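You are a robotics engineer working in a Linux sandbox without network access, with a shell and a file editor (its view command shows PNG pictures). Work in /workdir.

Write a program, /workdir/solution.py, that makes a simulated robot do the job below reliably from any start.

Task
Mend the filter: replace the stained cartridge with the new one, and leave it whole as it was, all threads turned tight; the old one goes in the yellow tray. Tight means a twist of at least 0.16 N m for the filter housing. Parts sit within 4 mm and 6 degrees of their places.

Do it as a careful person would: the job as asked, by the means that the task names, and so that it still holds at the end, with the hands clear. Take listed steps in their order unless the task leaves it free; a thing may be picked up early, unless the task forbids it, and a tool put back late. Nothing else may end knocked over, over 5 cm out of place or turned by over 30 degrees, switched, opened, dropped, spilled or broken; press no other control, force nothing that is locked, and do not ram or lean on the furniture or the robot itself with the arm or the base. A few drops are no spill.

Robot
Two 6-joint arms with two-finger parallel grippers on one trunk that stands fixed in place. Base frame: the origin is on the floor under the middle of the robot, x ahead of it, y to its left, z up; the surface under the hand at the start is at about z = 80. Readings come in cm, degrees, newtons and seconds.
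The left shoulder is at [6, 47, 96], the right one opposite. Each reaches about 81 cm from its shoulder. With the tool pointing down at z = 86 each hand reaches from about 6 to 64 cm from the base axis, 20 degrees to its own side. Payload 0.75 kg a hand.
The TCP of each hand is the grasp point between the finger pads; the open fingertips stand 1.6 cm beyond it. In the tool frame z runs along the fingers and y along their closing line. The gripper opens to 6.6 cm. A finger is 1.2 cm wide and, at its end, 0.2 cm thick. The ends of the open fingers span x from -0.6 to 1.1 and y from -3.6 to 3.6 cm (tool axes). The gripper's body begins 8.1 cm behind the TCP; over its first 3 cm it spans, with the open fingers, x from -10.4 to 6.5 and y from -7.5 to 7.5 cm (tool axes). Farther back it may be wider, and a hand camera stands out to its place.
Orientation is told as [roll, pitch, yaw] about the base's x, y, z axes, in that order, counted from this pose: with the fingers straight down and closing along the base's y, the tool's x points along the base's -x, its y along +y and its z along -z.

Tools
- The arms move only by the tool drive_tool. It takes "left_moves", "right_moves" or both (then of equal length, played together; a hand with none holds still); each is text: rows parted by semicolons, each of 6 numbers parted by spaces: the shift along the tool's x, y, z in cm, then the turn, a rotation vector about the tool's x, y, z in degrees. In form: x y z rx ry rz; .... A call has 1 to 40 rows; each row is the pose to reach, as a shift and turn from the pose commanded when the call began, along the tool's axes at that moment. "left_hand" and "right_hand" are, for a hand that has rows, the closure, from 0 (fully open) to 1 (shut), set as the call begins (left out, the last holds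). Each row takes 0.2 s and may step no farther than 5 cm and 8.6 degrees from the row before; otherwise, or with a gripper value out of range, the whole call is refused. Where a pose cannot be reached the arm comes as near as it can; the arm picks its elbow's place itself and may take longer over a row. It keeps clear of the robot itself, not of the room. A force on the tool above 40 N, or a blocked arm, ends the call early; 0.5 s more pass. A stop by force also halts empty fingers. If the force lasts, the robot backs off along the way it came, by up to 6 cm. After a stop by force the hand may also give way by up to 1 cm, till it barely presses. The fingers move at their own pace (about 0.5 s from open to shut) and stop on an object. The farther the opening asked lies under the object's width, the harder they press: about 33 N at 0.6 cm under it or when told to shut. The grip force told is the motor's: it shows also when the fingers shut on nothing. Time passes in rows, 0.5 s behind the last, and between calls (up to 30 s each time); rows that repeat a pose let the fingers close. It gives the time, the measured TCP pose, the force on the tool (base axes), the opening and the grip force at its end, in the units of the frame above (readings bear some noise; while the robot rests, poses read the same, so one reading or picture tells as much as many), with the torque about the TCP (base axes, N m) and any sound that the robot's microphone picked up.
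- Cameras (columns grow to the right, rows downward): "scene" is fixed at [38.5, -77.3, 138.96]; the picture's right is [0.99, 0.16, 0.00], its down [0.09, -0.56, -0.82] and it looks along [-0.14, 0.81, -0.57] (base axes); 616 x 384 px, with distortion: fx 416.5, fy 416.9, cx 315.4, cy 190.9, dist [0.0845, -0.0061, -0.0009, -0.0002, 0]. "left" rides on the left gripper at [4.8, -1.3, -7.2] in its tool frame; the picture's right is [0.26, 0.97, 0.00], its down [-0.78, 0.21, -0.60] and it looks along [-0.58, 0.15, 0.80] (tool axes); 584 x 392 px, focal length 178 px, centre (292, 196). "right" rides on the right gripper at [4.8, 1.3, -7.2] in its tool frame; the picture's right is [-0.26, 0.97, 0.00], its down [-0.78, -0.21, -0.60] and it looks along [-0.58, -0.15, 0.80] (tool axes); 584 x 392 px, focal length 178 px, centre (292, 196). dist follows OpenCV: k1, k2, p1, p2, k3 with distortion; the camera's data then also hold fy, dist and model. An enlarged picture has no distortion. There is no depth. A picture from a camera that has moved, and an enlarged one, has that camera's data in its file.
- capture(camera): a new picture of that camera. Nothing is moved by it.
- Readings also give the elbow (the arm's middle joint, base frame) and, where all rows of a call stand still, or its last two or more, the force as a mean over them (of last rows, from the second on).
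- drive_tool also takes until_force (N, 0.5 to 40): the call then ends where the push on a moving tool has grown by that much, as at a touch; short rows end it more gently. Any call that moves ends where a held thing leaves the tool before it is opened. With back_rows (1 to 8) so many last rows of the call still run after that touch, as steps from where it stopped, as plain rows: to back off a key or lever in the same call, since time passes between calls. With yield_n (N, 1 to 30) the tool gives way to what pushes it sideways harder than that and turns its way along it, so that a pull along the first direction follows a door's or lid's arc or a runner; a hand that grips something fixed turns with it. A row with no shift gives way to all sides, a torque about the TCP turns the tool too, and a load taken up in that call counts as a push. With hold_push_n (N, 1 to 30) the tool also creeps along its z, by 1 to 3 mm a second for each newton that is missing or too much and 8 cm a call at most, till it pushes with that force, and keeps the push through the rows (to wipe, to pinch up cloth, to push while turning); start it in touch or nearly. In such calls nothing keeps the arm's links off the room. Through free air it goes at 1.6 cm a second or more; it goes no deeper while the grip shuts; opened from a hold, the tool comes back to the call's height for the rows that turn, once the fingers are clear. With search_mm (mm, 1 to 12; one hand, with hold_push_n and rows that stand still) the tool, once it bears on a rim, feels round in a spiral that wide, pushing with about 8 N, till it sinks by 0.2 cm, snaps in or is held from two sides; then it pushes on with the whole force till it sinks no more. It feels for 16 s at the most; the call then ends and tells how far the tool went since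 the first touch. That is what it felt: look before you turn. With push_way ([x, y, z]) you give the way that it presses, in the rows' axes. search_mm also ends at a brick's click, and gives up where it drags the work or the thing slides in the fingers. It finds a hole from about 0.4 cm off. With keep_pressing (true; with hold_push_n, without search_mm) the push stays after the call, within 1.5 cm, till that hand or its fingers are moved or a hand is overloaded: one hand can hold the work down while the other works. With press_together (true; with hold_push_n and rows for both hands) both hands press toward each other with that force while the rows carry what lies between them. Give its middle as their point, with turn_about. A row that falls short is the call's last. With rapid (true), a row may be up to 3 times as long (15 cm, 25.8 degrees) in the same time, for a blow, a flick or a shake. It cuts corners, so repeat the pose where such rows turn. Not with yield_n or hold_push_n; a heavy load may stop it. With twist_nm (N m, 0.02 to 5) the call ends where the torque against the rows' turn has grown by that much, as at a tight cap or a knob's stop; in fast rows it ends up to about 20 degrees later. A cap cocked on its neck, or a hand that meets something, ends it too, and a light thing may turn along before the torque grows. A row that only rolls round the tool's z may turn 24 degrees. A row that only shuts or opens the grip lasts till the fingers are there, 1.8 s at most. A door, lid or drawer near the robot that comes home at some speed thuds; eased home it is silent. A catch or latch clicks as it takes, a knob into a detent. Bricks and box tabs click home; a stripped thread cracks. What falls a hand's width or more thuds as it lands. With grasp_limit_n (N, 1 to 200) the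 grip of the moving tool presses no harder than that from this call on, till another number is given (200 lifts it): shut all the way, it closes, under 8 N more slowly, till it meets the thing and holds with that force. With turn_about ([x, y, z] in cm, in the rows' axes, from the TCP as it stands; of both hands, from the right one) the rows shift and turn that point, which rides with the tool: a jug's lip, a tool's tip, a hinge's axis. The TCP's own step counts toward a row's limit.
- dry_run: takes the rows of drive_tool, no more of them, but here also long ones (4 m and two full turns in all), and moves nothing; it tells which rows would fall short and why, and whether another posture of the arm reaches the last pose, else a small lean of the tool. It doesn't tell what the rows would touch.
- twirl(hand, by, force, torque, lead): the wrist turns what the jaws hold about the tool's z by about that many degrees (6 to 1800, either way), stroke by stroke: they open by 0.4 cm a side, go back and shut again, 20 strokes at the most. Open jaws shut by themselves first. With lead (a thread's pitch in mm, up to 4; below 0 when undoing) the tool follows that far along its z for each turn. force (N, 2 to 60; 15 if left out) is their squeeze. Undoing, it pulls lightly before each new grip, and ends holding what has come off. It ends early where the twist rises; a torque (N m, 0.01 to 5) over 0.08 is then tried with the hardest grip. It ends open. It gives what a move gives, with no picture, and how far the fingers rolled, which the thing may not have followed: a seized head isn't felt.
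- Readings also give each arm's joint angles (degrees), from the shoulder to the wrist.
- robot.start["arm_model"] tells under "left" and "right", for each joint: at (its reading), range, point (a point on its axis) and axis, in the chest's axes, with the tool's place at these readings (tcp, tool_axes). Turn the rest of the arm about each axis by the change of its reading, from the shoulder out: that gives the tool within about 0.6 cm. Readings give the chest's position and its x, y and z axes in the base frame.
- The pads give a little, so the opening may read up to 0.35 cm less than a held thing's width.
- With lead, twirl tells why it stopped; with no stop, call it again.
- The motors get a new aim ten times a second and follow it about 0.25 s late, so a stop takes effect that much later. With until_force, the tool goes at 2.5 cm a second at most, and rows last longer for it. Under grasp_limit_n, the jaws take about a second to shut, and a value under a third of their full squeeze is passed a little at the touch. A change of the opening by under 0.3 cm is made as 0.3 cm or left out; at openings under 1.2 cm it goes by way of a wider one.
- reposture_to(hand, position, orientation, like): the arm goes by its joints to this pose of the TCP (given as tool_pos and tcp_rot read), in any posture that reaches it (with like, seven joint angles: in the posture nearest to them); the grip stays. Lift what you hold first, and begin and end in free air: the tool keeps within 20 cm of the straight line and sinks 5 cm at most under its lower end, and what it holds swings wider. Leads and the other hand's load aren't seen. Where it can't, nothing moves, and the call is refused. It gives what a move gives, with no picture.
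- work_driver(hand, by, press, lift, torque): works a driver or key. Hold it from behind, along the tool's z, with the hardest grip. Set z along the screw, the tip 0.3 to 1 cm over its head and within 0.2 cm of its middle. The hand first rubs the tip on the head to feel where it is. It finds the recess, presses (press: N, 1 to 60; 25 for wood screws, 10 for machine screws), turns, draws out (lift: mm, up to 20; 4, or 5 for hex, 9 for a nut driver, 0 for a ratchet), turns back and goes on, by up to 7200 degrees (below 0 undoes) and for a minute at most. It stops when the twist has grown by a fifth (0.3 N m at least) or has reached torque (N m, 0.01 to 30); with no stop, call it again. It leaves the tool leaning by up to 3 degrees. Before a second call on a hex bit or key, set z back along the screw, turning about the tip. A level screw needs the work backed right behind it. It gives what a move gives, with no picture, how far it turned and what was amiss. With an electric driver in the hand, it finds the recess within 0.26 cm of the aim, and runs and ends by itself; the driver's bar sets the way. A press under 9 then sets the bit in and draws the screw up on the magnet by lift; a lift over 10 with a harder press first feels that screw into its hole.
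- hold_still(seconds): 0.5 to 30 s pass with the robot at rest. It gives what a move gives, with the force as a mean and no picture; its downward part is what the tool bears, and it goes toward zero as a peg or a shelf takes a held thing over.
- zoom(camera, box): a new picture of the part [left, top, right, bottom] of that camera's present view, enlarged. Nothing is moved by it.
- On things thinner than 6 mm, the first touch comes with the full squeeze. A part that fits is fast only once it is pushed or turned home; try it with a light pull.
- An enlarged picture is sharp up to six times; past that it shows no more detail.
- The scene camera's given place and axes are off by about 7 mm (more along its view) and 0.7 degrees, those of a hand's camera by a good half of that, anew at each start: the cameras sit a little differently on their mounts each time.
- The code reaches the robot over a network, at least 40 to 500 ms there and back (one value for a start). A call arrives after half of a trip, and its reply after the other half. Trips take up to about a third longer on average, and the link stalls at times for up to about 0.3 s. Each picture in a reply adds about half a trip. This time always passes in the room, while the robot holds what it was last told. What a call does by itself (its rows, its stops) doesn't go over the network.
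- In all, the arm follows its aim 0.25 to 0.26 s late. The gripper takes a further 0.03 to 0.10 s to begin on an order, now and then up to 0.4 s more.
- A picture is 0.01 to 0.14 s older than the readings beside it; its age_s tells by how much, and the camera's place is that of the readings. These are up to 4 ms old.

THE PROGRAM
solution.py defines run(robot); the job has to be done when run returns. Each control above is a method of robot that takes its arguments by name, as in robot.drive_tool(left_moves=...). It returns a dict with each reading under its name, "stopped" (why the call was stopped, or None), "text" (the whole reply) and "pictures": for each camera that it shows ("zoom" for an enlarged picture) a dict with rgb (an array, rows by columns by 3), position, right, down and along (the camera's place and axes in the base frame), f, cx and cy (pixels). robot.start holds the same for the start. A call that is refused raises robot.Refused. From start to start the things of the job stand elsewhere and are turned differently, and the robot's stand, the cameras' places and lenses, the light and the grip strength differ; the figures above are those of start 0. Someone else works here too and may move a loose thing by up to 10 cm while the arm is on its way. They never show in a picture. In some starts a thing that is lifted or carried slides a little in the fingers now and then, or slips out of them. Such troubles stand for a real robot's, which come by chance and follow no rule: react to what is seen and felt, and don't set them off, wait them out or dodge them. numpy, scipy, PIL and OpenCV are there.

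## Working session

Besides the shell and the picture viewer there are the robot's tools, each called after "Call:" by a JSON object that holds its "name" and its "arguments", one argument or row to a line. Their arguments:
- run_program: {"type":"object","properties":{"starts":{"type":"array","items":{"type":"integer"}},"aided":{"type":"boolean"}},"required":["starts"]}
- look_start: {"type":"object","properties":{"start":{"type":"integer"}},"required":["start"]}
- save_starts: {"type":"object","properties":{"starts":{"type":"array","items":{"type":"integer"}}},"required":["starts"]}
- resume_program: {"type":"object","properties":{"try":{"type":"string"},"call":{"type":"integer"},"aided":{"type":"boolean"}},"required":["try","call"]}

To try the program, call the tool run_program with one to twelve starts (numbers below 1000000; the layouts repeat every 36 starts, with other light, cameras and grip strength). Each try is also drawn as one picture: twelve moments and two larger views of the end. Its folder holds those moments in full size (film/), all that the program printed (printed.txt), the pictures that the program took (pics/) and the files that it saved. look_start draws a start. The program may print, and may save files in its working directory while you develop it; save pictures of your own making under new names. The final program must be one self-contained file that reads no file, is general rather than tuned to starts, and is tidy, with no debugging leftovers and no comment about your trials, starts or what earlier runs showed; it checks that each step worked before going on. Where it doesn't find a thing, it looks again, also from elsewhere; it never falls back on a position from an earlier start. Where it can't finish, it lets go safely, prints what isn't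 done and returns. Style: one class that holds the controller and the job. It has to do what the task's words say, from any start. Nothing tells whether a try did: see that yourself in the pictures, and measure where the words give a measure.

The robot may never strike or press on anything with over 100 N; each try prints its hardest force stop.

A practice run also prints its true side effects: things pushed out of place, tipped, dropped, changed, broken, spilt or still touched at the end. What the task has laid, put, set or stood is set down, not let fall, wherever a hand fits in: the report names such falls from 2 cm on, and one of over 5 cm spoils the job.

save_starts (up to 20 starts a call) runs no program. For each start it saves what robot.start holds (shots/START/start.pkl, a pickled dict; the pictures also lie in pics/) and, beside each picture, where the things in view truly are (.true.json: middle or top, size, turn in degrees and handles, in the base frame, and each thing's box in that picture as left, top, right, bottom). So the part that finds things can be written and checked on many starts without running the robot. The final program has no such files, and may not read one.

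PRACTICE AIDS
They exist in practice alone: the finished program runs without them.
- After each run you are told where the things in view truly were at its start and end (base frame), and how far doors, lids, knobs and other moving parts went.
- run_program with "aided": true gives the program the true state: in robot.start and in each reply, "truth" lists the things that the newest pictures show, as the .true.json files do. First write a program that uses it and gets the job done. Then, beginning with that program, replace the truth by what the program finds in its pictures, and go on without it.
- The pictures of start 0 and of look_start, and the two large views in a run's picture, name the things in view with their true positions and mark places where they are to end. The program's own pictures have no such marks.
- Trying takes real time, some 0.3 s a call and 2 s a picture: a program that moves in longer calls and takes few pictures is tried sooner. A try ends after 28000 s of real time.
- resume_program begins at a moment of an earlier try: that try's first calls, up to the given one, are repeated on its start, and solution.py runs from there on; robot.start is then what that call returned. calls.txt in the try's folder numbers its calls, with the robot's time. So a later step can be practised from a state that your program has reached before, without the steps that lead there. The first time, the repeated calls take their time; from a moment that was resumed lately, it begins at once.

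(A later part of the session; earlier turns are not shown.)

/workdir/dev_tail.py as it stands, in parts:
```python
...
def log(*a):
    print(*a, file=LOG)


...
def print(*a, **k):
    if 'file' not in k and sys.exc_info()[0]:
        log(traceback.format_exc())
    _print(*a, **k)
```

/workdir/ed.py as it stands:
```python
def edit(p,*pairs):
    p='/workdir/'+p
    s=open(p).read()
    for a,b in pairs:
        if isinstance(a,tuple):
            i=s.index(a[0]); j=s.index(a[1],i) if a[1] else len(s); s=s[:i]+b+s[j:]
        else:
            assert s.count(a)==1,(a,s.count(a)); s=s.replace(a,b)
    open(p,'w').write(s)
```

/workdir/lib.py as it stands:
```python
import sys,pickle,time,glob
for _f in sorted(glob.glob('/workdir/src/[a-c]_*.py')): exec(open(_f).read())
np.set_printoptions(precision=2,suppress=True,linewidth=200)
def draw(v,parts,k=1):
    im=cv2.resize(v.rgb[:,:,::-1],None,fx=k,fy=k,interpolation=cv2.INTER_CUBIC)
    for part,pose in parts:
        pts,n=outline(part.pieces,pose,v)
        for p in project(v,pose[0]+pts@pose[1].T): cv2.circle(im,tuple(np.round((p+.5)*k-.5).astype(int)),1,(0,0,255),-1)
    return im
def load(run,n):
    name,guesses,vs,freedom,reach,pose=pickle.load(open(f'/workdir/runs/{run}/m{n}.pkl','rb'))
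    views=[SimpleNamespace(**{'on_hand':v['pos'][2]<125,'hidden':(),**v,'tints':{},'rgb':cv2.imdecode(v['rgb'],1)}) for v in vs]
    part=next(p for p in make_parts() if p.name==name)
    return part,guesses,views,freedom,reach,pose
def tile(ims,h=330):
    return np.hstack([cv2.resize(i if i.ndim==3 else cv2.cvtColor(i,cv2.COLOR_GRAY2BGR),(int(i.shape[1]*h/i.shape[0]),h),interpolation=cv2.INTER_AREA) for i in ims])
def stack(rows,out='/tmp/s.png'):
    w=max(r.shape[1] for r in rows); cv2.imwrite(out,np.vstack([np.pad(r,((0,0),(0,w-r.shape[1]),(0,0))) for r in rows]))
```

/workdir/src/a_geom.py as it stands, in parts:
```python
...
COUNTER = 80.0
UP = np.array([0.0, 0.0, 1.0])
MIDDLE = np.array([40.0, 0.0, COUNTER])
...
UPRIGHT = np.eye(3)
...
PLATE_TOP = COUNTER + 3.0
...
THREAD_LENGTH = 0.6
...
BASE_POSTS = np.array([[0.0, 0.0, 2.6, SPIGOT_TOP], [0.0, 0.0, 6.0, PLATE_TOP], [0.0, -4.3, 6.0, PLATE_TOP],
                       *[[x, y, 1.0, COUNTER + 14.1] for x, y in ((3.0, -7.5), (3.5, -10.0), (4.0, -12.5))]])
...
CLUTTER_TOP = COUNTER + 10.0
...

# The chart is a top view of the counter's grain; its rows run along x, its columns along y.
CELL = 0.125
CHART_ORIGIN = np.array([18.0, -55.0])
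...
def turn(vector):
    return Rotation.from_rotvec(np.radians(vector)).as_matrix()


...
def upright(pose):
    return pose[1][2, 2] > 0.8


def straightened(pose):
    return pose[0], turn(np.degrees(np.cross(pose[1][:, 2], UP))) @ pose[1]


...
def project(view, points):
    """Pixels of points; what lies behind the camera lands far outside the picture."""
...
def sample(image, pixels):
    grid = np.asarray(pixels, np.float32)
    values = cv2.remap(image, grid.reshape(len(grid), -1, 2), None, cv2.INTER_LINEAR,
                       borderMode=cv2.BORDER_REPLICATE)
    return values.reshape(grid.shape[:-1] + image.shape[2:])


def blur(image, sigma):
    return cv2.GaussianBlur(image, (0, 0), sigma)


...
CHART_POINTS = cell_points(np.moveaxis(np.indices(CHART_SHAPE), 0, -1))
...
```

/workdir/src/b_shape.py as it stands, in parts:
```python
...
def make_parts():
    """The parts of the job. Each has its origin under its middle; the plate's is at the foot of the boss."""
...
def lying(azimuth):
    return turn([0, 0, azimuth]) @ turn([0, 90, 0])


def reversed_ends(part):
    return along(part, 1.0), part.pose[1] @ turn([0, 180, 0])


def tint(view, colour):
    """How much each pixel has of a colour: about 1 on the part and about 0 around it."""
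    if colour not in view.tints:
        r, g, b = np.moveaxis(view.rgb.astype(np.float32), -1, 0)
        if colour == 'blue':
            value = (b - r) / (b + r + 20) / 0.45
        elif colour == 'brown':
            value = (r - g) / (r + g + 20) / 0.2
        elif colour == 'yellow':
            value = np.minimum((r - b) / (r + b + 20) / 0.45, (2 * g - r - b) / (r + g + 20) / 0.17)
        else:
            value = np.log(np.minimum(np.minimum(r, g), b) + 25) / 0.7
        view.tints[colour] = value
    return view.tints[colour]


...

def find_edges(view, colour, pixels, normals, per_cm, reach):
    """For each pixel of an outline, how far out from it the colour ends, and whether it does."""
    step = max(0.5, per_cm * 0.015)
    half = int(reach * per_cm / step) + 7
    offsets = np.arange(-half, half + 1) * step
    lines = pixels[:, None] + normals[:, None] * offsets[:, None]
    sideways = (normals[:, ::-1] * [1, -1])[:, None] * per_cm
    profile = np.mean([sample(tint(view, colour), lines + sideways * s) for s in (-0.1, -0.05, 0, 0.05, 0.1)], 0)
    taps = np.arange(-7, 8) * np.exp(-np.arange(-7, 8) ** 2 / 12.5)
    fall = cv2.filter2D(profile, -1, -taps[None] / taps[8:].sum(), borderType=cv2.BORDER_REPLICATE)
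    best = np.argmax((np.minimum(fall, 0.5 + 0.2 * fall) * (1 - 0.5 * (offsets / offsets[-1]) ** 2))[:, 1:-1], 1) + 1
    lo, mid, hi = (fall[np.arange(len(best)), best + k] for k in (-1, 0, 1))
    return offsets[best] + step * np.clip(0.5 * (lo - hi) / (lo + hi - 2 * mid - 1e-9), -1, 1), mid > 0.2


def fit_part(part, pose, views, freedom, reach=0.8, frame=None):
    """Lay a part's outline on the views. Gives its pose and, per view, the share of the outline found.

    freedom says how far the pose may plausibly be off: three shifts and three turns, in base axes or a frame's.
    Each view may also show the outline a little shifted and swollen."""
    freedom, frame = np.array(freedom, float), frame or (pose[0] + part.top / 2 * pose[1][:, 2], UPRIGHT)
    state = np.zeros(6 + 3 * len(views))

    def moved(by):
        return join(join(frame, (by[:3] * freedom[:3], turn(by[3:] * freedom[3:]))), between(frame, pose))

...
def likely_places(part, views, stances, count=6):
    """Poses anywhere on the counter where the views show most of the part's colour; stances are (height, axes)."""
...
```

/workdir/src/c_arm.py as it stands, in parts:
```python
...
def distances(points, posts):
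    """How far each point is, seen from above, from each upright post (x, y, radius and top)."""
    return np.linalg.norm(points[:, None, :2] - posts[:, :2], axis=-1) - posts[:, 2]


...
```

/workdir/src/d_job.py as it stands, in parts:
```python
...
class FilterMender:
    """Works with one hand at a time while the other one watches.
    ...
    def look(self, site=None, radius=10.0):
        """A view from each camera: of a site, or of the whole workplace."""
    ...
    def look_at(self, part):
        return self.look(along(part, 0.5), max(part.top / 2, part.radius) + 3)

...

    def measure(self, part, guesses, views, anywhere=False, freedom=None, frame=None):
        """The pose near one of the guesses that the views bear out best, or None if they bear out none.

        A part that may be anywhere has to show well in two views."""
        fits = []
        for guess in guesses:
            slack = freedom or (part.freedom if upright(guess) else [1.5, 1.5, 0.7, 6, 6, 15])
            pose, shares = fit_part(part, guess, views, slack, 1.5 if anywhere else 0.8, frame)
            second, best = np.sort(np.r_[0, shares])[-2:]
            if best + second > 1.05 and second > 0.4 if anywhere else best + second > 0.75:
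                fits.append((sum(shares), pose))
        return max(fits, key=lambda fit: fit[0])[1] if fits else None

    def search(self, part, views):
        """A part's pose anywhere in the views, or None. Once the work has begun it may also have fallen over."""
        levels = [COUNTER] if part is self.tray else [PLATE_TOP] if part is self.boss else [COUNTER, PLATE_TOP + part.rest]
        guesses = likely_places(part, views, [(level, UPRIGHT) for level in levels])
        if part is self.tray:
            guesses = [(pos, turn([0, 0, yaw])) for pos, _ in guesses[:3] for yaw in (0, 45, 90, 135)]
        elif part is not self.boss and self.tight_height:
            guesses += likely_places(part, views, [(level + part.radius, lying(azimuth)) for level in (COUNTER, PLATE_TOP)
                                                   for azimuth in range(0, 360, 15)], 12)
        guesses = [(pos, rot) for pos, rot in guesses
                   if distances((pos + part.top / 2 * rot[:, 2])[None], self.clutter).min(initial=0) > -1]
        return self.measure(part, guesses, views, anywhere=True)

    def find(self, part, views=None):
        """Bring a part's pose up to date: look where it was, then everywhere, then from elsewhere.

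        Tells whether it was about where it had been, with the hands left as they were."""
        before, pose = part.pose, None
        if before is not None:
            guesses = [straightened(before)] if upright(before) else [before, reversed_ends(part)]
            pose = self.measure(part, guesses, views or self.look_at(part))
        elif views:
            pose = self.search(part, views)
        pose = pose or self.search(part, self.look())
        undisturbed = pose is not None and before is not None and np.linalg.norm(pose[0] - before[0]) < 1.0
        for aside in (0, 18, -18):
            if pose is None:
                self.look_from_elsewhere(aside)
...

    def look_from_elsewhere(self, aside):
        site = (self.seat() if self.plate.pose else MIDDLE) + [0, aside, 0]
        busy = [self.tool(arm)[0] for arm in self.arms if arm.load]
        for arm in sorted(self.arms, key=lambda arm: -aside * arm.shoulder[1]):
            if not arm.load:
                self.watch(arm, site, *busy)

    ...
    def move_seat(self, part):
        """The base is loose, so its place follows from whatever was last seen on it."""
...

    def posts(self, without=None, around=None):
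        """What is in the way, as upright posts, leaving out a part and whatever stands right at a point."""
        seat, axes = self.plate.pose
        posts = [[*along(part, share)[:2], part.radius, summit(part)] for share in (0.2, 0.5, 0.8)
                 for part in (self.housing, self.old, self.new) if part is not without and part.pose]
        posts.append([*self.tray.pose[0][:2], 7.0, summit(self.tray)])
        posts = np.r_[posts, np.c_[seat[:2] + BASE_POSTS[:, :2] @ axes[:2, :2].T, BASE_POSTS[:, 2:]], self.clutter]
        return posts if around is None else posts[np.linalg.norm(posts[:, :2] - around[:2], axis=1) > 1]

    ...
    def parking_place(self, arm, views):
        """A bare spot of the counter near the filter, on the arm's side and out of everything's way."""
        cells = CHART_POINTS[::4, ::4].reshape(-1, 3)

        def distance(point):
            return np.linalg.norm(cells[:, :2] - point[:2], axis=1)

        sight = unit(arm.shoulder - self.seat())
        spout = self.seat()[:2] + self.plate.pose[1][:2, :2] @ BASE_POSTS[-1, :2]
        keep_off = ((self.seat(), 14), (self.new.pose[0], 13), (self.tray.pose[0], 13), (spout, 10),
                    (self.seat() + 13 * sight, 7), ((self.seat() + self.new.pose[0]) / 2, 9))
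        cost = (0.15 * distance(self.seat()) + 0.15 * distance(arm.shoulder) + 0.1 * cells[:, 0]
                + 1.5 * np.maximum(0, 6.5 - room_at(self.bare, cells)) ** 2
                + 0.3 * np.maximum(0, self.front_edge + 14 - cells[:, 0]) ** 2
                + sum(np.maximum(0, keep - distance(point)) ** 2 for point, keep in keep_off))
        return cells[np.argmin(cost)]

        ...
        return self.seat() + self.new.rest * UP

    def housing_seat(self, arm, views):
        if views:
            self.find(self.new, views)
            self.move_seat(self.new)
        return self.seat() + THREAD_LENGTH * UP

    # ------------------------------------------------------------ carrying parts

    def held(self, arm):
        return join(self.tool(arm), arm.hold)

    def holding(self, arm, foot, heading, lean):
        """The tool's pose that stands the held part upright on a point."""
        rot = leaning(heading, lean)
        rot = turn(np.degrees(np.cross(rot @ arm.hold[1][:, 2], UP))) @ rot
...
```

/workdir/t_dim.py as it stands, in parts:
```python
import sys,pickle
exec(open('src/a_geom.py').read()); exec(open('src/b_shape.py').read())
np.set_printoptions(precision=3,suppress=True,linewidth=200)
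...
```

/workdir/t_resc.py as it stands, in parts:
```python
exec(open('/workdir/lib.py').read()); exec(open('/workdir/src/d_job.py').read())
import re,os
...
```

```bash
cd /workdir && python3 - <<'EOF'
from ed import edit
edit('src/b_shape.py',(('def find_edges(','def fit_part('),'''def find_edges(view, colour, pixels, normals, per_cm, reach):
    """For each pixel of an outline, how far out from it the colour ends, and whether it does so at a smooth surface."""
    image, step = tint(view, colour), max(0.5, per_cm * 0.015)
    half = int(reach * per_cm / step) + 7
    offsets = np.arange(-half, half + 1) * step
    lines = pixels[:, None] + normals[:, None] * offsets[:, None]
    sideways = (normals[:, ::-1] * [1, -1])[:, None] * per_cm
    profile = np.mean([sample(image, lines + sideways * s) for s in np.linspace(-0.25, 0.25, 7)], 0)
    taps = np.arange(-7, 8) * np.exp(-np.arange(-7, 8) ** 2 / 12.5)
    fall = cv2.filter2D(profile, -1, -taps[None] / taps[8:].sum(), borderType=cv2.BORDER_REPLICATE)
    if colour == 'white':  # in the shade it may be darker than the plate behind it
        fall = np.where(profile - np.abs(fall) / 2 > 0, np.abs(fall), fall)
    best = np.argmax((np.minimum(fall, 0.5 + 0.2 * fall) * (1 - 0.5 * (offsets / offsets[-1]) ** 2))[:, 1:-1], 1) + 1
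    lo, mid, hi = (fall[np.arange(len(best)), best + k] for k in (-1, 0, 1))
    gaps = offsets[best] + step * np.clip(0.5 * (lo - hi) / (lo + hi - 2 * mid - 1e-9), -1, 1)
    inside = pixels + normals * (gaps[:, None] - 1.5 - 0.25 * per_cm)
    roughness = np.abs(np.diff(sample(blur(image, 0.8), inside[:, None] + sideways * np.linspace(-0.4, 0.4, 5)[:, None]), 2))
    return gaps, mid > (0.08 + 2 * roughness.mean(1) if colour == 'white' else 0.2)


'''),("value = np.log(np.minimum(np.minimum(r, g), b) + 25) / 0.7","value = np.log((np.minimum(np.minimum(r, g), b) + 25) / 95) / 0.7"))
EOF
cat > t_any.py <<'EOF'
exec(open('/workdir/lib.py').read())
cv2.setNumThreads(1)
S=pickle.load(open('set.pkl','rb'))
two=lambda s:np.sort(np.r_[0,0,s])[-2:][::-1]
for r in S:
    if r['kind']!='any' or r['name'] not in sys.argv[1:]: continue
    part,guesses,views,freedom,reach,pose=load(r['run'],r['n'])
    if len(views)>3: continue
    T=np.r_[r['T']+r['off']]
    good=[(0,np.zeros(2),None)];bad=[(0,np.zeros(2),None)]
    for g in guesses:
        p,sh=fit_part(part,g,views,part.freedom if upright(g) else [1.5,1.5,.7,6,6,15],1.5)
        mid=p[0]+part.top/2*p[1][:,2]
        ok=np.linalg.norm(mid[:2]-T)<1.2 and upright(p)==(r['tilt']<20)
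        (good if ok else bad).append((sum(sh),two(sh),mid,upright(p)))
    g,b=max(good,key=lambda x:x[0]),max(bad,key=lambda x:x[0])
    print(r['run'][:3]+'_'+r['run'][9:],r['n'],r['name'][:5],'T',T,r['tilt'],'| good',g[1],'| bad',b[1],b[2],'up' if b[-1] is True or b[-1] is np.True_ else '')
EOF
export OMP_NUM_THREADS=1 OPENBLAS_NUM_THREADS=1; python3 t_any.py 'new cartridge' > /tmp/a & python3 t_any.py housing 'stained cartridge' > /tmp/b; wait; cat /tmp/a /tmp/b
```

```text
023_24 16 new c T [36.16 31.54] 0 | good [0. 0.] | bad [0.41 0.4 ] [45.69  4.95 88.52] up
023_24 17 new c T [36.16 31.54] 0 | good [0. 0.] | bad [0.42 0.39] [45.64  4.97 88.5 ] up
023_24 18 new c T [36.16 31.54] 0 | good [0. 0.] | bad [0.43 0.24] [45.29 13.26 88.73] up
023_24 19 new c T [36.16 31.54] 0 | good [0. 0.] | bad [0.43 0.38] [42.93  5.15 85.01] up
023_24 23 new c T [36.16 31.54] 0 | good [0.98 0.7 ] | bad [0.55 0.48] [43.51  5.14 85.01] up
023_24 27 new c T [36.16 31.54] 0 | good [0. 0.] | bad [0.71 0.21] [43.77 13.22 85.05] up
023_24 31 new c T [36.16 31.54] 0 | good [1.   0.69] | bad [0.53 0.47] [43.51  5.14 85.01] up
023_3 28 new c T [34.17 25.76] 91 | good [0. 0.] | bad [0.8  0.16] [35.65 11.38 85.03] up
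023_3 30 new c T [34.17 25.76] 91 | good [0. 0.] | bad [0.51 0.18] [35.08 11.38 83.88] up
023_3 31 new c T [34.17 25.76] 91 | good [0. 0.] | bad [0.37 0.25] [33.61 13.29 83.77] up
023_3 32 new c T [34.17 25.76] 91 | good [0. 0.] | bad [0.63 0.34] [36.22 10.41 84.15] up
023_3 34 new c T [34.17 25.76] 91 | good [0. 0.] | bad [0.3  0.27] [33.   11.23 88.36] up
023_3 35 new c T [34.17 25.76] 91 | good [0. 0.] | bad [0.44 0.28] [31.83 16.52 89.4 ] up
023_3 36 new c T [34.17 25.76] 91 | good [0. 0.] | bad [0.71 0.34] [36.23 10.39 84.25] up
023_3 38 new c T [34.17 25.76] 91 | good [0. 0.] | bad [0.56 0.43] [21.3  34.83 84.1 ] up
023_3 40 new c T [34.17 25.76] 91 | good [0. 0.] | bad [0.44 0.22] [53.33  5.97 85.77] up
023_3 41 new c T [34.17 25.76] 91 | good [0. 0.] | bad [0.36 0.23] [33.62 13.26 83.73] up
023_3 42 new c T [34.17 25.76] 91 | good [0. 0.] | bad [0.79 0.34] [36.19 10.38 84.14] up
023_3 44 new c T [34.17 25.76] 91 | good [0. 0.] | bad [0.32 0.28] [33.   11.15 88.42] up
023_3 45 new c T [34.17 25.76] 91 | good [0. 0.] | bad [0.32 0.23] [31.34 16.33 89.18] up
023_3 46 new c T [34.17 25.76] 91 | good [0. 0.] | bad [0.76 0.23] [35.79 10.17 84.41] up
026_20 39 new c T [48.6   9.66] 91 | good [0.76 0.58] | bad [0.5  0.28] [64.56  2.55 82.88] 
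026_20 47 new c T [51.6   8.06] 91 | good [0.97 0.93] | bad [0.67 0.54] [51.36 10.26 82.22] 
026_20 50 new c T [36.1  19.56] 91 | good [0.96 0.92] | bad [0.63 0.45] [40.74  5.76 84.04] 
031_17 32 new c T [36.   -4.92] 0 | good [0.85 0.58] | bad [0.49 0.48] [21.03  2.99 80.34] 
031_17 34 new c T [36.   -4.92] 0 | good [0. 0.] | bad [0.39 0.33] [32.48 -6.26 88.14] up
031_17 35 new c T [36.   -4.92] 0 | good [0.86 0.7 ] | bad [0.66 0.59] [20.09  3.75 85.35] 
031_17 37 new c T [36.   -4.92] 0 | good [0. 0.] | bad [0.68 0.38] [32.83 -7.96 84.04] 
031_17 38 new c T [36.   -4.92] 0 | good [0.9  0.76] | bad [0.67 0.6 ] [20.09  2.52 84.85] 
031_17 40 new c T [36.   -4.92] 0 | good [0. 0.] | bad [0.55 0.46] [32.92 -6.91 83.72] 
031_17 42 new c T [36.09 -4.92] 0 | good [0. 0.] | bad [0.62 0.58] [21.33 33.23 81.81] 
031_17 44 new c T [36.09 -4.92] 0 | good [0. 0.] | bad [0.59 0.47] [20.03 24.44 81.84] 
031_17 47 new c T [36.09 -4.92] 0 | good [0. 0.] | bad [0.78 0.65] [19.78  8.52 83.47] 
031_17 49 new c T [36.09 -4.92] 0 | good [0.78 0.75] | bad [0.58 0.51] [32.93 -5.44 83.78] 
031_17 50 new c T [36.09 -4.92] 0 | good [0.88 0.78] | bad [0.62 0.6 ] [20.08  0.66 84.74] 
031_17 52 new c T [36.09 -4.92] 0 | good [0.8  0.75] | bad [0.62 0.44] [33.   -6.92 83.51] 
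031_17 55 new c T [35.8  -4.71] 5 | good [0.57 0.29] | bad [0.59 0.46] [32.98 -8.1  82.97] 
031_17 56 new c T [36.09 -4.92] 0 | good [0.84 0.69] | bad [0.7  0.53] [20.06  3.94 85.11] 
031_21 35 new c T [41.82  5.06] 0 | good [0. 0.] | bad [0.48 0.35] [38.39  1.11 84.28] 
031_21 36 new c T [41.82  5.06] 0 | good [0. 0.] | bad [0.47 0.36] [38.4   1.04 84.21] 
031_21 37 new c T [41.82  5.06] 0 | good [0. 0.] | bad [0.46 0.38] [38.4   1.07 84.21] 
031_21 38 new c T [41.82  5.06] 0 | good [0. 0.] | bad [0.71 0.54] [38.57  5.77 82.83] 
021_8 30 housi T [38.98 18.67] 0 | good [1.   0.83] | bad [0.72 0.15] [40.97 15.98 90.35] up
023_12 21 stain T [41.65 10.2 ] 0 | good [1.   0.76] | bad [0.95 0.  ] [39.25 16.68 84.59] up
025_0 17 housi T [ 54.47 -24.27] 91 | good [0.99 0.86] | bad [0.51 0.18] [ 55.41 -26.3   82.05] 
026_20 17 housi T [49.7  15.96] 91 | good [0.95 0.85] | bad [0.52 0.35] [55.74  7.02 83.42] 
026_7 19 housi T [20.36 12.72] 140 | good [0. 0.] | bad [0.83 0.46] [ 57.26 -32.24  82.71] 
026_7 20 housi T [20.36 12.72] 140 | good [0. 0.] | bad [0.88 0.43] [ 57.54 -32.07  82.61] 
029_20 17 housi T [51.77 17.06] 91 | good [0.77 0.53] | bad [0.36 0.18] [49.47 15.98 82.92] 
030_11 25 stain T [42.52  5.39] 91 | good [0.88 0.69] | bad [0.86 0.6 ] [43.31  4.12 82.92] 
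030_20 17 housi T [50.34 34.52] 91 | good [0.92 0.86] | bad [0.72 0.31] [54.94 37.52 82.86] 
030_20 31 stain T [ 49.84 -29.88] 91 | good [0. 0.] | bad [0.53 0.5 ] [ 51.92 -30.37  82.3 ] 
030_20 32 stain T [ 49.84 -29.88] 91 | good [0. 0.] | bad [0.55 0.48] [60.87 14.7  85.06] 
030_20 33 stain T [ 49.84 -29.88] 91 | good [0. 0.] | bad [1.   0.38] [60.73 14.37 86.11] 
030_20 35 stain T [ 49.84 -29.88] 91 | good [0.75 0.5 ] | bad [0.68 0.51] [ 51.77 -30.41  82.32] 
```

```bash
cd /workdir && python3 - <<'EOF'
from ed import edit
edit('src/d_job.py',
(('    def measure(self, part','    def look_from_elsewhere'),'''    def measure(self, part, guesses, views, anywhere=False, freedom=None, frame=None):
        """The pose near one of the guesses that the views bear out best, or None if they bear out none.

        A part that may be anywhere has to show well in two views, at a place where it can rest."""
        fits = []
        for guess in guesses:
            slack = freedom or (part.freedom if upright(guess) else [1.5, 1.5, 0.7, 6, 6, 15])
            pose, shares = fit_part(part, guess, views, slack, 1.5 if anywhere else 0.8, frame)
            second, best = np.sort(np.r_[0, shares])[-2:]
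            if best + second > 1.05 and second > 0.4 and self.can_rest(part, pose) if anywhere else best + second > 0.75:
                fits.append((sum(shares), pose))
        return max(fits, key=lambda fit: fit[0])[1] if fits else None

    def can_rest(self, part, pose):
        """Whether a pose is on the counter or on the base, and not in the midst of the other things."""
        if self.front_edge is None:
            return True
        point = pose[0] if upright(pose) else pose[0] + part.top / 2 * pose[1][:, 2] - part.radius * UP
        from_base = distances(point[None], self.base_posts()).min()
        lowest = PLATE_TOP if from_base < -1 else COUNTER
        highest = PLATE_TOP if from_base < 3 or upright(pose) else COUNTER
        return (lowest - 0.7 < point[2] < highest + 2 and point[0] > self.front_edge
                and distances(point[None], self.clutter).min(initial=0) > -1)

    def search(self, part, views):
        """A part's pose anywhere in the views, or None. Once the work has begun it may also have fallen over."""
        levels = [COUNTER] if part is self.tray else [PLATE_TOP] if part is self.boss else [COUNTER, PLATE_TOP + part.rest]
        guesses = likely_places(part, views, [(level, UPRIGHT) for level in levels])
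        if part is self.tray:
            guesses = [(pos, turn([0, 0, yaw])) for pos, _ in guesses[:3] for yaw in (0, 45, 90, 135)]
        elif part is not self.boss and self.tight_height:
            stances = [(level + part.radius, lying(azimuth)) for level in (COUNTER, PLATE_TOP) for azimuth in range(0, 360, 15)]
            fallen = [pose for pose in likely_places(part, views, stances, 200) if self.can_rest(part, pose)]
            guesses += [(self.seat() + part.rest * UP, UPRIGHT), *fallen[:12]]
        return self.measure(part, guesses, views, anywhere=True)

    def confirm(self, part, views=None):
        """A part's pose if it is about where it was last seen, else None."""
        if part.pose is None:
            return self.search(part, views) if views else None
        guesses = [straightened(part.pose)] if upright(part.pose) else [part.pose, reversed_ends(part)]
        return self.measure(part, guesses, views or self.look_at(part))

    def find(self, part, views=None):
        """Bring a part's pose up to date: look where it was, then everywhere, then from elsewhere.

        Tells whether it was about where it had been, with the hands left as they were."""
        before, pose = part.pose, views and self.confirm(part, views)
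        for aside in (None, 0, 18, -18):
            if aside is not None:
                self.look_from_elsewhere(aside)
            pose = pose or self.confirm(part) or self.search(part, self.look())
            if pose:
                part.pose = pose
                return aside is None and before is not None and np.linalg.norm(pose[0] - before[0]) < 1.0
        raise RuntimeError(f'the {part.name} is nowhere to be seen')

'''),
(('    def posts(self, without','        posts = [[*along'),'''    def base_posts(self):
        seat, axes = self.plate.pose
        return np.c_[seat[:2] + BASE_POSTS[:, :2] @ axes[:2, :2].T, BASE_POSTS[:, 2:]]

    def posts(self, without=None, around=None):
        """What is in the way, as upright posts, leaving out a part and whatever stands right at a point."""
'''),
("np.r_[posts, np.c_[seat[:2] + BASE_POSTS[:, :2] @ axes[:2, :2].T, BASE_POSTS[:, 2:]], self.clutter]","np.r_[posts, self.base_posts(), self.clutter]"),
("        spout = self.seat()[:2] + self.plate.pose[1][:2, :2] @ BASE_POSTS[-1, :2]\n",""),
("(spout, 10),","(self.base_posts()[-1], 10),"),
(('    def housing_seat(','    # ------------------------------------------------------------ carrying'),'''    def housing_seat(self, arm, views):
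        """The housing half hides the cartridge, so a look from here counts only if it shows that the base has moved."""
        self.move_seat(self.new)
        if views and not self.find(self.new):
            self.move_seat(self.new)
        self.new.pose = self.seat() + self.new.rest * UP, UPRIGHT
        return self.seat() + THREAD_LENGTH * UP

'''))
EOF
sed -n 1,12p t_resc.py | head -30; grep -n "front_edge" src/d_job.py
```

```text
exec(open('/workdir/lib.py').read()); exec(open('/workdir/src/d_job.py').read())
import re,os
from multiprocessing import Pool
def job(run,k):
    fs=sorted(glob.glob(f'{run}/state*.pkl'),key=lambda f:int(re.search(r'state(\d+)',f)[1]))
    J=FilterMender.__new__(FilterMender); J.__dict__.update(pickle.load(open(fs[1],'rb')))
    for name,p in zip(('housing','old','new','tray','boss','plate'),make_parts()):
        p.pose=getattr(J,name).pose; setattr(J,name,p)
    self=J; J.clutter=np.zeros((0,4))
    width = self.bare.mean(1)
    self.front_edge = CHART_ORIGIN[0] + CELL * np.argmax(width > 0.3 * width.max())
    cells = CHART_POINTS[::16, ::16][self.bare[::16, ::16] == 0]
16:        self.chart = self.bare = self.front_edge = self.tight_height = None
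263:        if self.front_edge is None:
269:        return (lowest - 0.7 < point[2] < highest + 2 and point[0] > self.front_edge
353:        self.front_edge = CHART_ORIGIN[0] + CELL * np.argmax(width > 0.3 * width.max())
355:        cells = cells[(cells[:, 0] > self.front_edge + 3) & (distances(cells, self.posts()).min(1) > 3.5)]
444:                + 0.3 * np.maximum(0, self.front_edge + 14 - cells[:, 0]) ** 2
636:            spots = spots[(spots[:, 0] > self.front_edge + 8) & (np.linalg.norm(spots - self.seat(), axis=1) < 35)]
```

```bash
cd /workdir && python3 - <<'EOF'
from ed import edit
edit('src/d_job.py',
("if best + second > 1.05 and second > 0.4 and self.can_rest(part, pose) if anywhere else best + second > 0.75:","if best + second > self.proof_needed(part, pose) and second > 0.4 if anywhere else best + second > 0.75:"),
("A part that may be anywhere has to show well in two views, at a place where it can rest.","A part that may be anywhere has to show well in two views."),
(('    def can_rest(','    def search('),'''    def proof_needed(self, part, pose):
        """How well two views must show a part in a pose: better amid the clutter, and no view will do where it cannot rest."""
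        if self.front_edge is None:
            return PROOF
        point = pose[0] if upright(pose) else pose[0] + part.top / 2 * pose[1][:, 2] - part.radius * UP
        from_base = distances(point[None], self.base_posts()).min()
        lowest = PLATE_TOP if from_base < -1 else COUNTER
        highest = PLATE_TOP if from_base < 3 or upright(pose) else COUNTER
        if not lowest - 0.7 < point[2] < highest + 2 or point[0] < self.front_edge:
            return np.inf
        return PROOF + 0.4 * (distances(point[None], self.clutter).min(initial=0) < -1)

'''),
(("            fallen = [pose for","        return self.measure(part, guesses, views, anywhere=True)"),'''            fallen = [(self.proof_needed(part, pose), pose) for pose in likely_places(part, views, stances, 300)]
            guesses.append((self.seat() + part.rest * UP, UPRIGHT))
            guesses += [pose for proof, pose in fallen if proof == PROOF][:12]
            guesses += [pose for proof, pose in fallen if PROOF < proof < np.inf][:6]
'''))
edit('src/a_geom.py',("# The chart is a top view","# A part counts as found where the shares of its outline that two views show add up to this.\nPROOF = 1.05\n\n# The chart is a top view"))
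EOF
cat > t_any.py <<'EOF'
exec(open('/workdir/lib.py').read()); exec(open('/workdir/src/d_job.py').read())
import re
cv2.setNumThreads(1)
S=pickle.load(open('set.pkl','rb'))
def job(run):
    fs=sorted(glob.glob(f'runs/{run}/state*.pkl'),key=lambda f:int(re.search(r'state(\d+)',f)[1]))
    if len(fs)<2: return None
    J=FilterMender.__new__(FilterMender); J.__dict__.update(pickle.load(open(fs[1],'rb')))
    for name,p in zip(('housing','old','new','tray','boss','plate'),make_parts()):
        p.pose=getattr(J,name).pose; setattr(J,name,p)
    self=J; J.clutter=np.zeros((0,4))
    width = self.bare.mean(1)
    self.front_edge = CHART_ORIGIN[0] + CELL * np.argmax(width > 0.3 * width.max())
    cells = CHART_POINTS[::16, ::16][self.bare[::16, ::16] == 0]
    cells = cells[(cells[:, 0] > self.front_edge + 3) & (distances(cells, self.posts()).min(1) > 3.5)]
    self.clutter = np.c_[cells[:, :2], np.tile([2.0, CLUTTER_TOP], (len(cells), 1))]
    return J
if __name__=='__main__':
  R=[r for r in S if r['kind']=='any' and r['name'] in ('housing','new cartridge','stained cartridge') and r['n']>12]
  for r in R[int(sys.argv[1])::2]:
    part,guesses,views,freedom,reach,pose=load(r['run'],r['n']); J=job(r['run'])
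    if len(views)>3 or J is None: continue
    part=next(p for p in (J.housing,J.old,J.new) if p.name==r['name']); t=time.time()
    p=J.search(part,views); T=r['T']+r['off']
    mid=None if p is None else p[0]+part.top/2*p[1][:,2]
    print(r['run'][:3]+'_'+r['run'][9:],r['n'],r['name'][:5],r['tilt'],'none' if p is None else 'ok %.1f'%np.linalg.norm(mid[:2]-T) if np.linalg.norm(mid[:2]-T)<2.5 else f'WRONG {mid} T {T}','%.0fs'%(time.time()-t),end=' | ')
EOF
export OMP_NUM_THREADS=1 OPENBLAS_NUM_THREADS=1; python3 t_any.py 0 > /tmp/a & python3 t_any.py 1 > /tmp/b; wait; cat /tmp/a; echo; cat /tmp/b
```

```text
021_8 30 housi 0 ok 0.1 5s | 023_24 16 new c 0 WRONG [41.74 10.09 88.83] T [36.16 31.54] 4s | 023_24 18 new c 0 WRONG [41.71 10.06 88.8 ] T [36.16 31.54] 5s | 023_24 23 new c 0 WRONG [42.07 10.   89.34] T [36.16 31.54] 4s | 023_24 31 new c 0 WRONG [42.07 10.02 89.35] T [36.16 31.54] 5s | 023_3 30 new c 91 ok 0.1 5s | 023_3 32 new c 91 ok 0.2 4s | 023_3 35 new c 91 ok 0.2 5s | 023_3 38 new c 91 none 4s | 023_3 41 new c 91 ok 0.2 5s | 023_3 44 new c 91 none 5s | 023_3 46 new c 91 ok 0.2 5s | 026_20 17 housi 91 ok 0.1 5s | 026_20 47 new c 91 ok 0.0 5s | 026_7 19 housi 140 WRONG [ 57.26 -32.24  82.71] T [20.36 12.72] 5s | 029_20 17 housi 91 ok 0.1 5s | 030_20 17 housi 91 ok 0.2 5s | 030_20 32 stain 91 none 4s | 030_20 35 stain 91 ok 1.1 4s | 031_17 34 new c 0 ok 0.1 5s | 031_17 37 new c 0 ok 0.2 5s | 031_17 40 new c 0 ok 0.1 4s | 031_17 44 new c 0 ok 0.1 4s | 031_17 49 new c 0 ok 0.2 5s | 031_17 52 new c 0 ok 0.1 4s | 031_17 56 new c 0 ok 0.1 5s | 031_21 36 new c 0 none 5s | 031_21 38 new c 0 WRONG [ 74.79 -41.77  85.01] T [41.82  5.06] 5s | 
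023_12 21 stain 0 ok 0.1 5s | 023_24 17 new c 0 WRONG [41.73 10.08 88.83] T [36.16 31.54] 5s | 023_24 19 new c 0 WRONG [41.79 10.11 88.96] T [36.16 31.54] 5s | 023_24 27 new c 0 WRONG [41.78 10.11 88.93] T [36.16 31.54] 5s | 023_3 28 new c 91 ok 0.2 5s | 023_3 31 new c 91 ok 0.2 5s | 023_3 34 new c 91 none 4s | 023_3 36 new c 91 ok 0.2 5s | 023_3 40 new c 91 ok 0.4 5s | 023_3 42 new c 91 ok 0.2 5s | 023_3 45 new c 91 ok 0.2 5s | 025_0 17 housi 91 ok 0.2 5s | 026_20 39 new c 91 ok 0.1 5s | 026_20 50 new c 91 ok 0.2 5s | 026_7 20 housi 140 WRONG [ 57.54 -32.07  82.61] T [20.36 12.72] 5s | 030_11 25 stain 91 ok 0.2 4s | 030_20 31 stain 91 none 4s | 030_20 33 stain 91 none 4s | 031_17 32 new c 0 ok 0.1 5s | 031_17 35 new c 0 ok 0.1 5s | 031_17 38 new c 0 ok 0.1 5s | 031_17 42 new c 0 ok 0.0 4s | 031_17 47 new c 0 ok 0.1 5s | 031_17 50 new c 0 ok 0.1 5s | 031_17 55 new c 5 ok 0.2 5s | 031_21 35 new c 0 none 5s | 031_21 37 new c 0 none 5s | 
```

```bash
cd /workdir && python3 - <<'EOF'
from ed import edit
edit('src/b_shape.py',
("            value = (b - r) / (b + r + 20) / 0.45\n","            value = np.minimum((b - r) / (b + r + 20) / 0.45, (b - g) / (b + g + 20) / 0.17 + 0.1)\n"),
("            value = np.log((np.minimum(np.minimum(r, g), b) + 25) / 95) / 0.7\n","            least, most = np.min([r, g, b], 0), np.max([r, g, b], 0)\n            value = np.log((np.clip(3 * least - 1.3 * most, 0, least) + 25) / 95) / 0.7\n"))
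EOF
cat > t_v.py <<'EOF'
exec(open('/workdir/lib.py').read())
S={(r['run'],r['n']):r for r in pickle.load(open('set.pkl','rb'))}
rows=[]
for a in sys.argv[1:]:
    run,n=a.split(':'); part,guesses,views,freedom,reach,pose=load(run,n); r=S[run,int(n)]
    ims=[]
    for v in views[:3]:
        im=v.rgb[:,:,::-1].copy(); c=project(v,np.r_[r['T']+r['off'],r['z']+2]); cv2.circle(im,tuple(c.astype(int)),25,(0,0,255),1); ims.append(im)
    rows.append(tile(ims+[np.clip(tint(views[0],part.colour)*128+64,0,255).astype(np.uint8)],330))
stack(rows)
EOF
python3 t_v.py 030_start20:31 031_start21:38 026_start7:19
```

```text
(no output)
```

View /tmp/s.png

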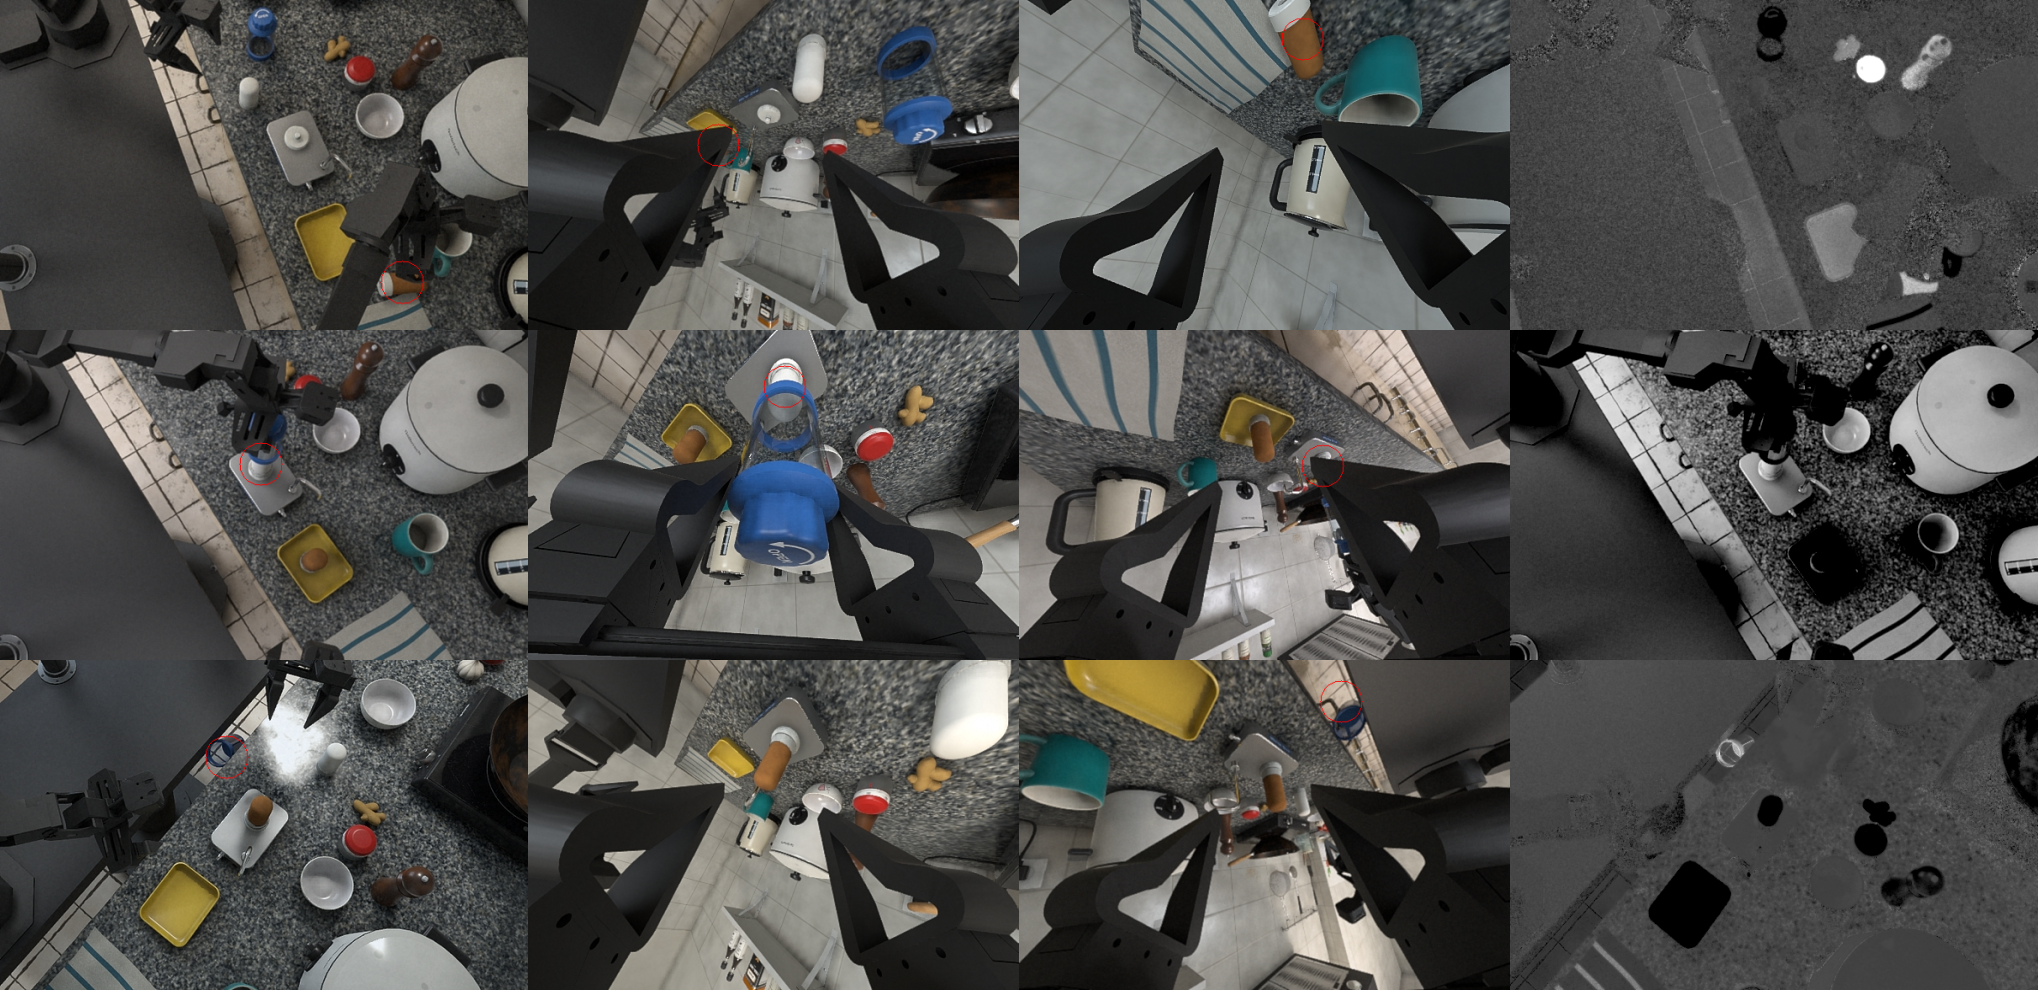

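```bash
cd /workdir && python3 - <<'EOF'
from ed import edit
edit('src/d_job.py',("or point[0] < self.front_edge:","or point[0] < self.front_edge or np.linalg.norm(point - MIDDLE) > 48:"))
EOF
cat > t_regr.py <<'EOF'
exec(open('/workdir/lib.py').read())
cv2.setNumThreads(1)
S=pickle.load(open('set.pkl','rb'))
two=lambda s:np.sort(np.r_[0,s])[-2:].sum()
for name in sys.argv[1:]:
    A=[];R=[]
    for r in S:
        if r['name']!=name or r['tilt']>3 or r['kind']=='any' or not r['ok'] or int(r['run'][:3])<23: continue
        part,guesses,views,freedom,reach,pose=load(r['run'],r['n'])
        T=np.r_[r['T']+r['off'],r['z']] if name not in('boss','tray') else r['pos']
        if np.linalg.norm(r['pos']-T)>.6: continue
        g=min(guesses,key=lambda g:np.linalg.norm(g[0]-T))
        if not upright(g): continue
        p,sh=fit_part(part,g,views,freedom or part.freedom,.8)
        A.append([np.linalg.norm((r['pos']-T)[:2]),np.linalg.norm((p[0]-T)[:2]),abs(r['pos'][2]-T[2]),abs(p[0][2]-T[2]),two(r['sh']),two(sh)]);R.append((r['run'],r['n']))
    A=np.array(A); print(name,len(A)); print(' xy old/new',np.percentile(A[:,:2],[50,90,100],axis=0).T.ravel(),'z',np.percentile(A[:,2:4],[50,90,100],axis=0).T.ravel(),'share',np.percentile(A[:,4:],[0,10,50],axis=0).T.ravel(),R[np.argmax(A[:,1])])
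EOF
export OMP_NUM_THREADS=1 OPENBLAS_NUM_THREADS=1; python3 t_regr.py housing > /tmp/a & python3 t_regr.py 'new cartridge' 'stained cartridge' boss tray > /tmp/b; wait; cat /tmp/a /tmp/b; python3 t_any.py 0 > /tmp/a & python3 t_any.py 1 > /tmp/b; wait; cat /tmp/a /tmp/b | tr '|' '\n' | grep -v " ok "| tr '\n' '|'; python3 t_var.py src
```

```text
housing 496
 xy old/new [0.04 0.17 0.36 0.04 0.17 0.34] z [0.05 0.14 0.57 0.05 0.13 0.56] share [1.14 1.55 1.71 1.17 1.59 1.74] ('031_start25', 32)
new cartridge 125
 xy old/new [0.09 0.2  0.29 0.09 0.21 0.48] z [0.04 0.1  0.23 0.04 0.12 0.28] share [0.77 1.11 1.51 1.04 1.39 1.67] ('031_start15', 34)
stained cartridge 88
 xy old/new [0.12 0.39 0.59 0.12 0.38 0.62] z [0.07 0.3  0.53 0.07 0.29 0.51] share [0.88 1.24 1.73 0.84 1.24 1.73] ('023_start16', 25)
boss 17
 xy old/new [0.   0.   0.   0.02 0.12 0.28] z [0. 0. 0. 0. 0. 0.] share [1.23 1.4  1.62 1.2  1.36 1.64] ('023_start16', 30)
tray 43
 xy old/new [0.   0.   0.   0.01 0.01 0.03] z [0. 0. 0. 0. 0. 0.] share [1.14 1.48 1.69 1.15 1.48 1.69] ('023_start24', 38)
 023_24 16 new c 0 WRONG [41.62 10.18 88.97] T [36.16 31.54] 5s | 023_24 18 new c 0 WRONG [41.61 10.12 88.96] T [36.16 31.54] 5s | 023_24 31 new c 0 WRONG [42.08 10.02 89.38] T [36.16 31.54] 5s | 023_3 38 new c 91 none 5s | 023_3 44 new c 91 none 5s | 026_7 19 housi 140 none 5s | 030_20 32 stain 91 none 4s | 031_21 36 new c 0 none 4s | 031_21 38 new c 0 none 5s | 023_24 17 new c 0 none 5s | 023_24 19 new c 0 none 5s | 023_24 27 new c 0 none 5s | 023_3 34 new c 91 none 5s | 026_7 20 housi 140 none 5s | 030_20 31 stain 91 none 4s | 030_20 33 stain 91 none 4s | 031_21 35 new c 0 none 5s | |src 61 xy [0.06 0.12 0.24] z [0.03 0.16 0.32] true [1.36 1.41 1.45 1.59] margin [0.23 0.38 0.5  0.72] absent [0.34 0.43 0.5 ]
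   worst ['0213:26', '03119:29', '0216:28', '0219:27', '03121:27']
src 33 xy [0.11 0.25 0.84] z [0.09 0.31 0.45] true [0.84 0.96 1.12 1.31] margin [-0.37 -0.28  0.12  0.45] absent [0.6  0.78 0.87]
   worst ['0211:36', '0211:31', '0211:36', '03121:34', '03121:34']
```

```bash
cd /workdir && cat > /tmp/q.py <<'EOF'
exec(open('/workdir/lib.py').read())
rows=[]
for n in (16,31):
    part,guesses,views,freedom,reach,pose=load('023_start24',n)
    p,sh=fit_part(part,(np.array([41.7,10.1,84.2]),np.eye(3)),views,part.freedom,1.5); print(p[0],sh)
    ims=[]
    for v in views:
        c=project(v,p[0]+[0,0,4]).astype(int); a=draw(v,[(part,p)]); b=cv2.cvtColor(np.clip(tint(v,'white')*100+100,0,255).astype(np.uint8),cv2.COLOR_GRAY2BGR)
        for im in (a,b): ims.append(cv2.getRectSubPix(im,(140,140),tuple(map(float,np.clip(c,0,[600,380])))))
    rows.append(tile(ims,280))
stack(rows)
EOF
python3 /tmp/q.py
```

```text
[41.65 10.18 84.41] [0.62 0.48 0.34]
[42.07 10.02 84.79] [0.74 0.71 0.38]
```

View /tmp/s.png

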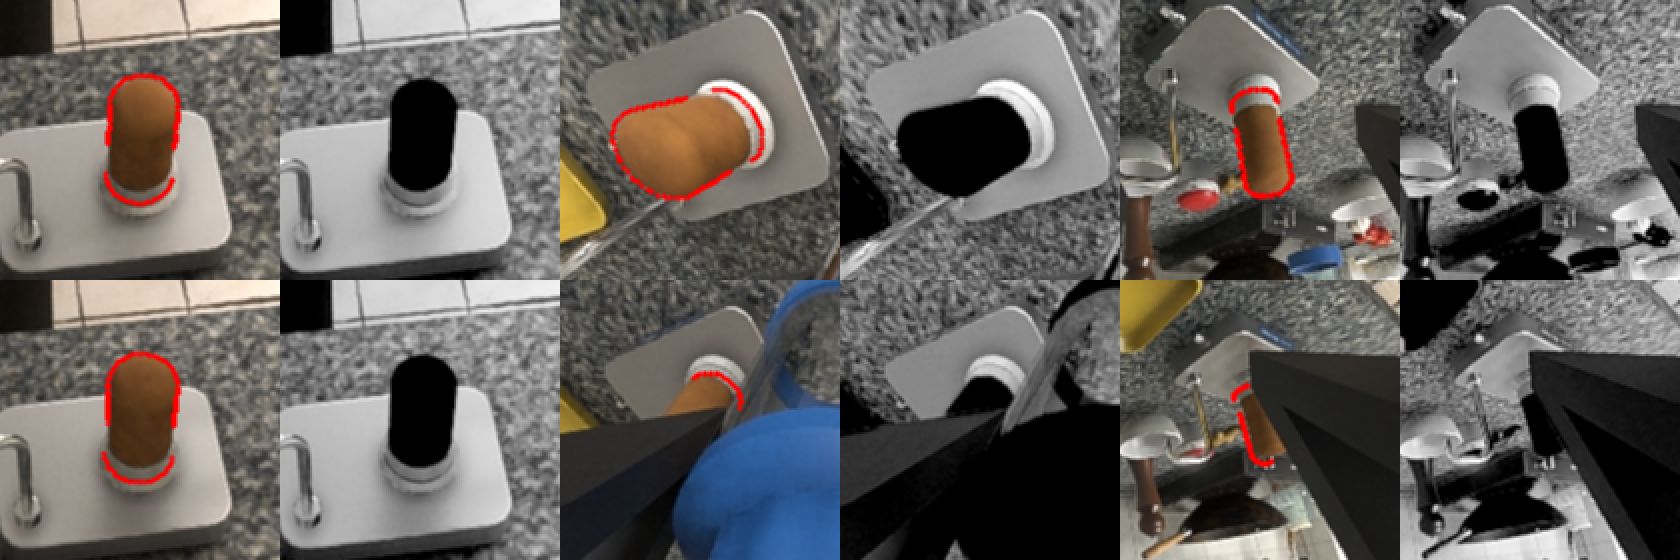

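```bash
cd /workdir && python3 - <<'EOF'
from ed import edit
edit('src/b_shape.py',(("    inside = pixels + normals * (gaps","def fit_part("),'''    if colour != 'white':
        return gaps, mid > 0.2
    inside = pixels + normals * (gaps[:, None] - 1.5 - 0.25 * per_cm)
    surface = sample(blur(image, 0.8), inside[:, None] + sideways * np.linspace(-0.4, 0.4, 5)[:, None])
    return gaps, (mid > 0.08 + 2 * np.abs(np.diff(surface, 2)).mean(1)) & (surface.mean(1) > -0.3)


'''),
('''    """For each pixel of an outline, how far out from it the colour ends, and whether it does so at a smooth surface."""''','''    """For each pixel of an outline, how far out from it the colour ends, and whether it does.

    A white part in the shade may be darker than the plate behind it, so it is told by its light, smooth surface."""'''),
("    if colour == 'white':  # in the shade it may be darker than the plate behind it\n","    if colour == 'white':\n"))
EOF
export OMP_NUM_THREADS=1 OPENBLAS_NUM_THREADS=1; python3 /tmp/q.py; python3 t_regr.py 'new cartridge' boss > /tmp/a & python3 t_var.py src > /tmp/b; wait; cat /tmp/a /tmp/b; python3 t_any.py 0 > /tmp/a & python3 t_any.py 1 > /tmp/b; wait; cat /tmp/a /tmp/b | tr '|' '\n' | grep -v " ok "| tr '\n' '|'
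```

```text
[41.3  10.16 83.19] [0.22 0.17 0.19]
[41.92 10.11 84.19] [0.24 0.04 0.23]
new cartridge 125
 xy old/new [0.09 0.2  0.29 0.09 0.21 0.45] z [0.04 0.1  0.23 0.03 0.11 0.27] share [0.77 1.11 1.51 1.14 1.38 1.64] ('031_start15', 34)
boss 17
 xy old/new [0.   0.   0.   0.02 0.12 0.27] z [0. 0. 0. 0. 0. 0.] share [1.23 1.4  1.62 1.2  1.36 1.61] ('023_start16', 30)
src 61 xy [0.06 0.11 0.24] z [0.03 0.16 0.28] true [1.38 1.42 1.45 1.58] margin [0.22 0.33 0.45 0.67] absent [0.32 0.43 0.61]
   worst ['03115:29', '02333:29', '0216:28', '0219:27', '03121:27']
src 33 xy [0.12 0.25 0.76] z [0.1  0.31 0.38] true [0.93 1.   1.09 1.3 ] margin [-0.28 -0.11  0.08  0.4 ] absent [0.55 0.75 0.87]
   worst ['0211:31', '0211:36', '03121:34', '0211:36', '03121:34']
 023_24 16 new c 0 none 5s | 023_24 18 new c 0 none 4s | 023_3 30 new c 91 none 5s | 023_3 38 new c 91 none 4s | 023_3 44 new c 91 none 4s | 026_7 19 housi 140 none 4s | 030_20 32 stain 91 none 4s | 031_21 36 new c 0 none 5s | 031_21 38 new c 0 WRONG [ 70.73 -36.24  88.76] T [41.82  5.06] 4s | 023_24 17 new c 0 none 5s | 023_24 19 new c 0 none 5s | 023_24 27 new c 0 none 5s | 023_3 34 new c 91 none 5s | 026_7 20 housi 140 none 4s | 030_20 31 stain 91 none 4s | 030_20 33 stain 91 none 4s | 031_21 35 new c 0 none 5s | |
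```

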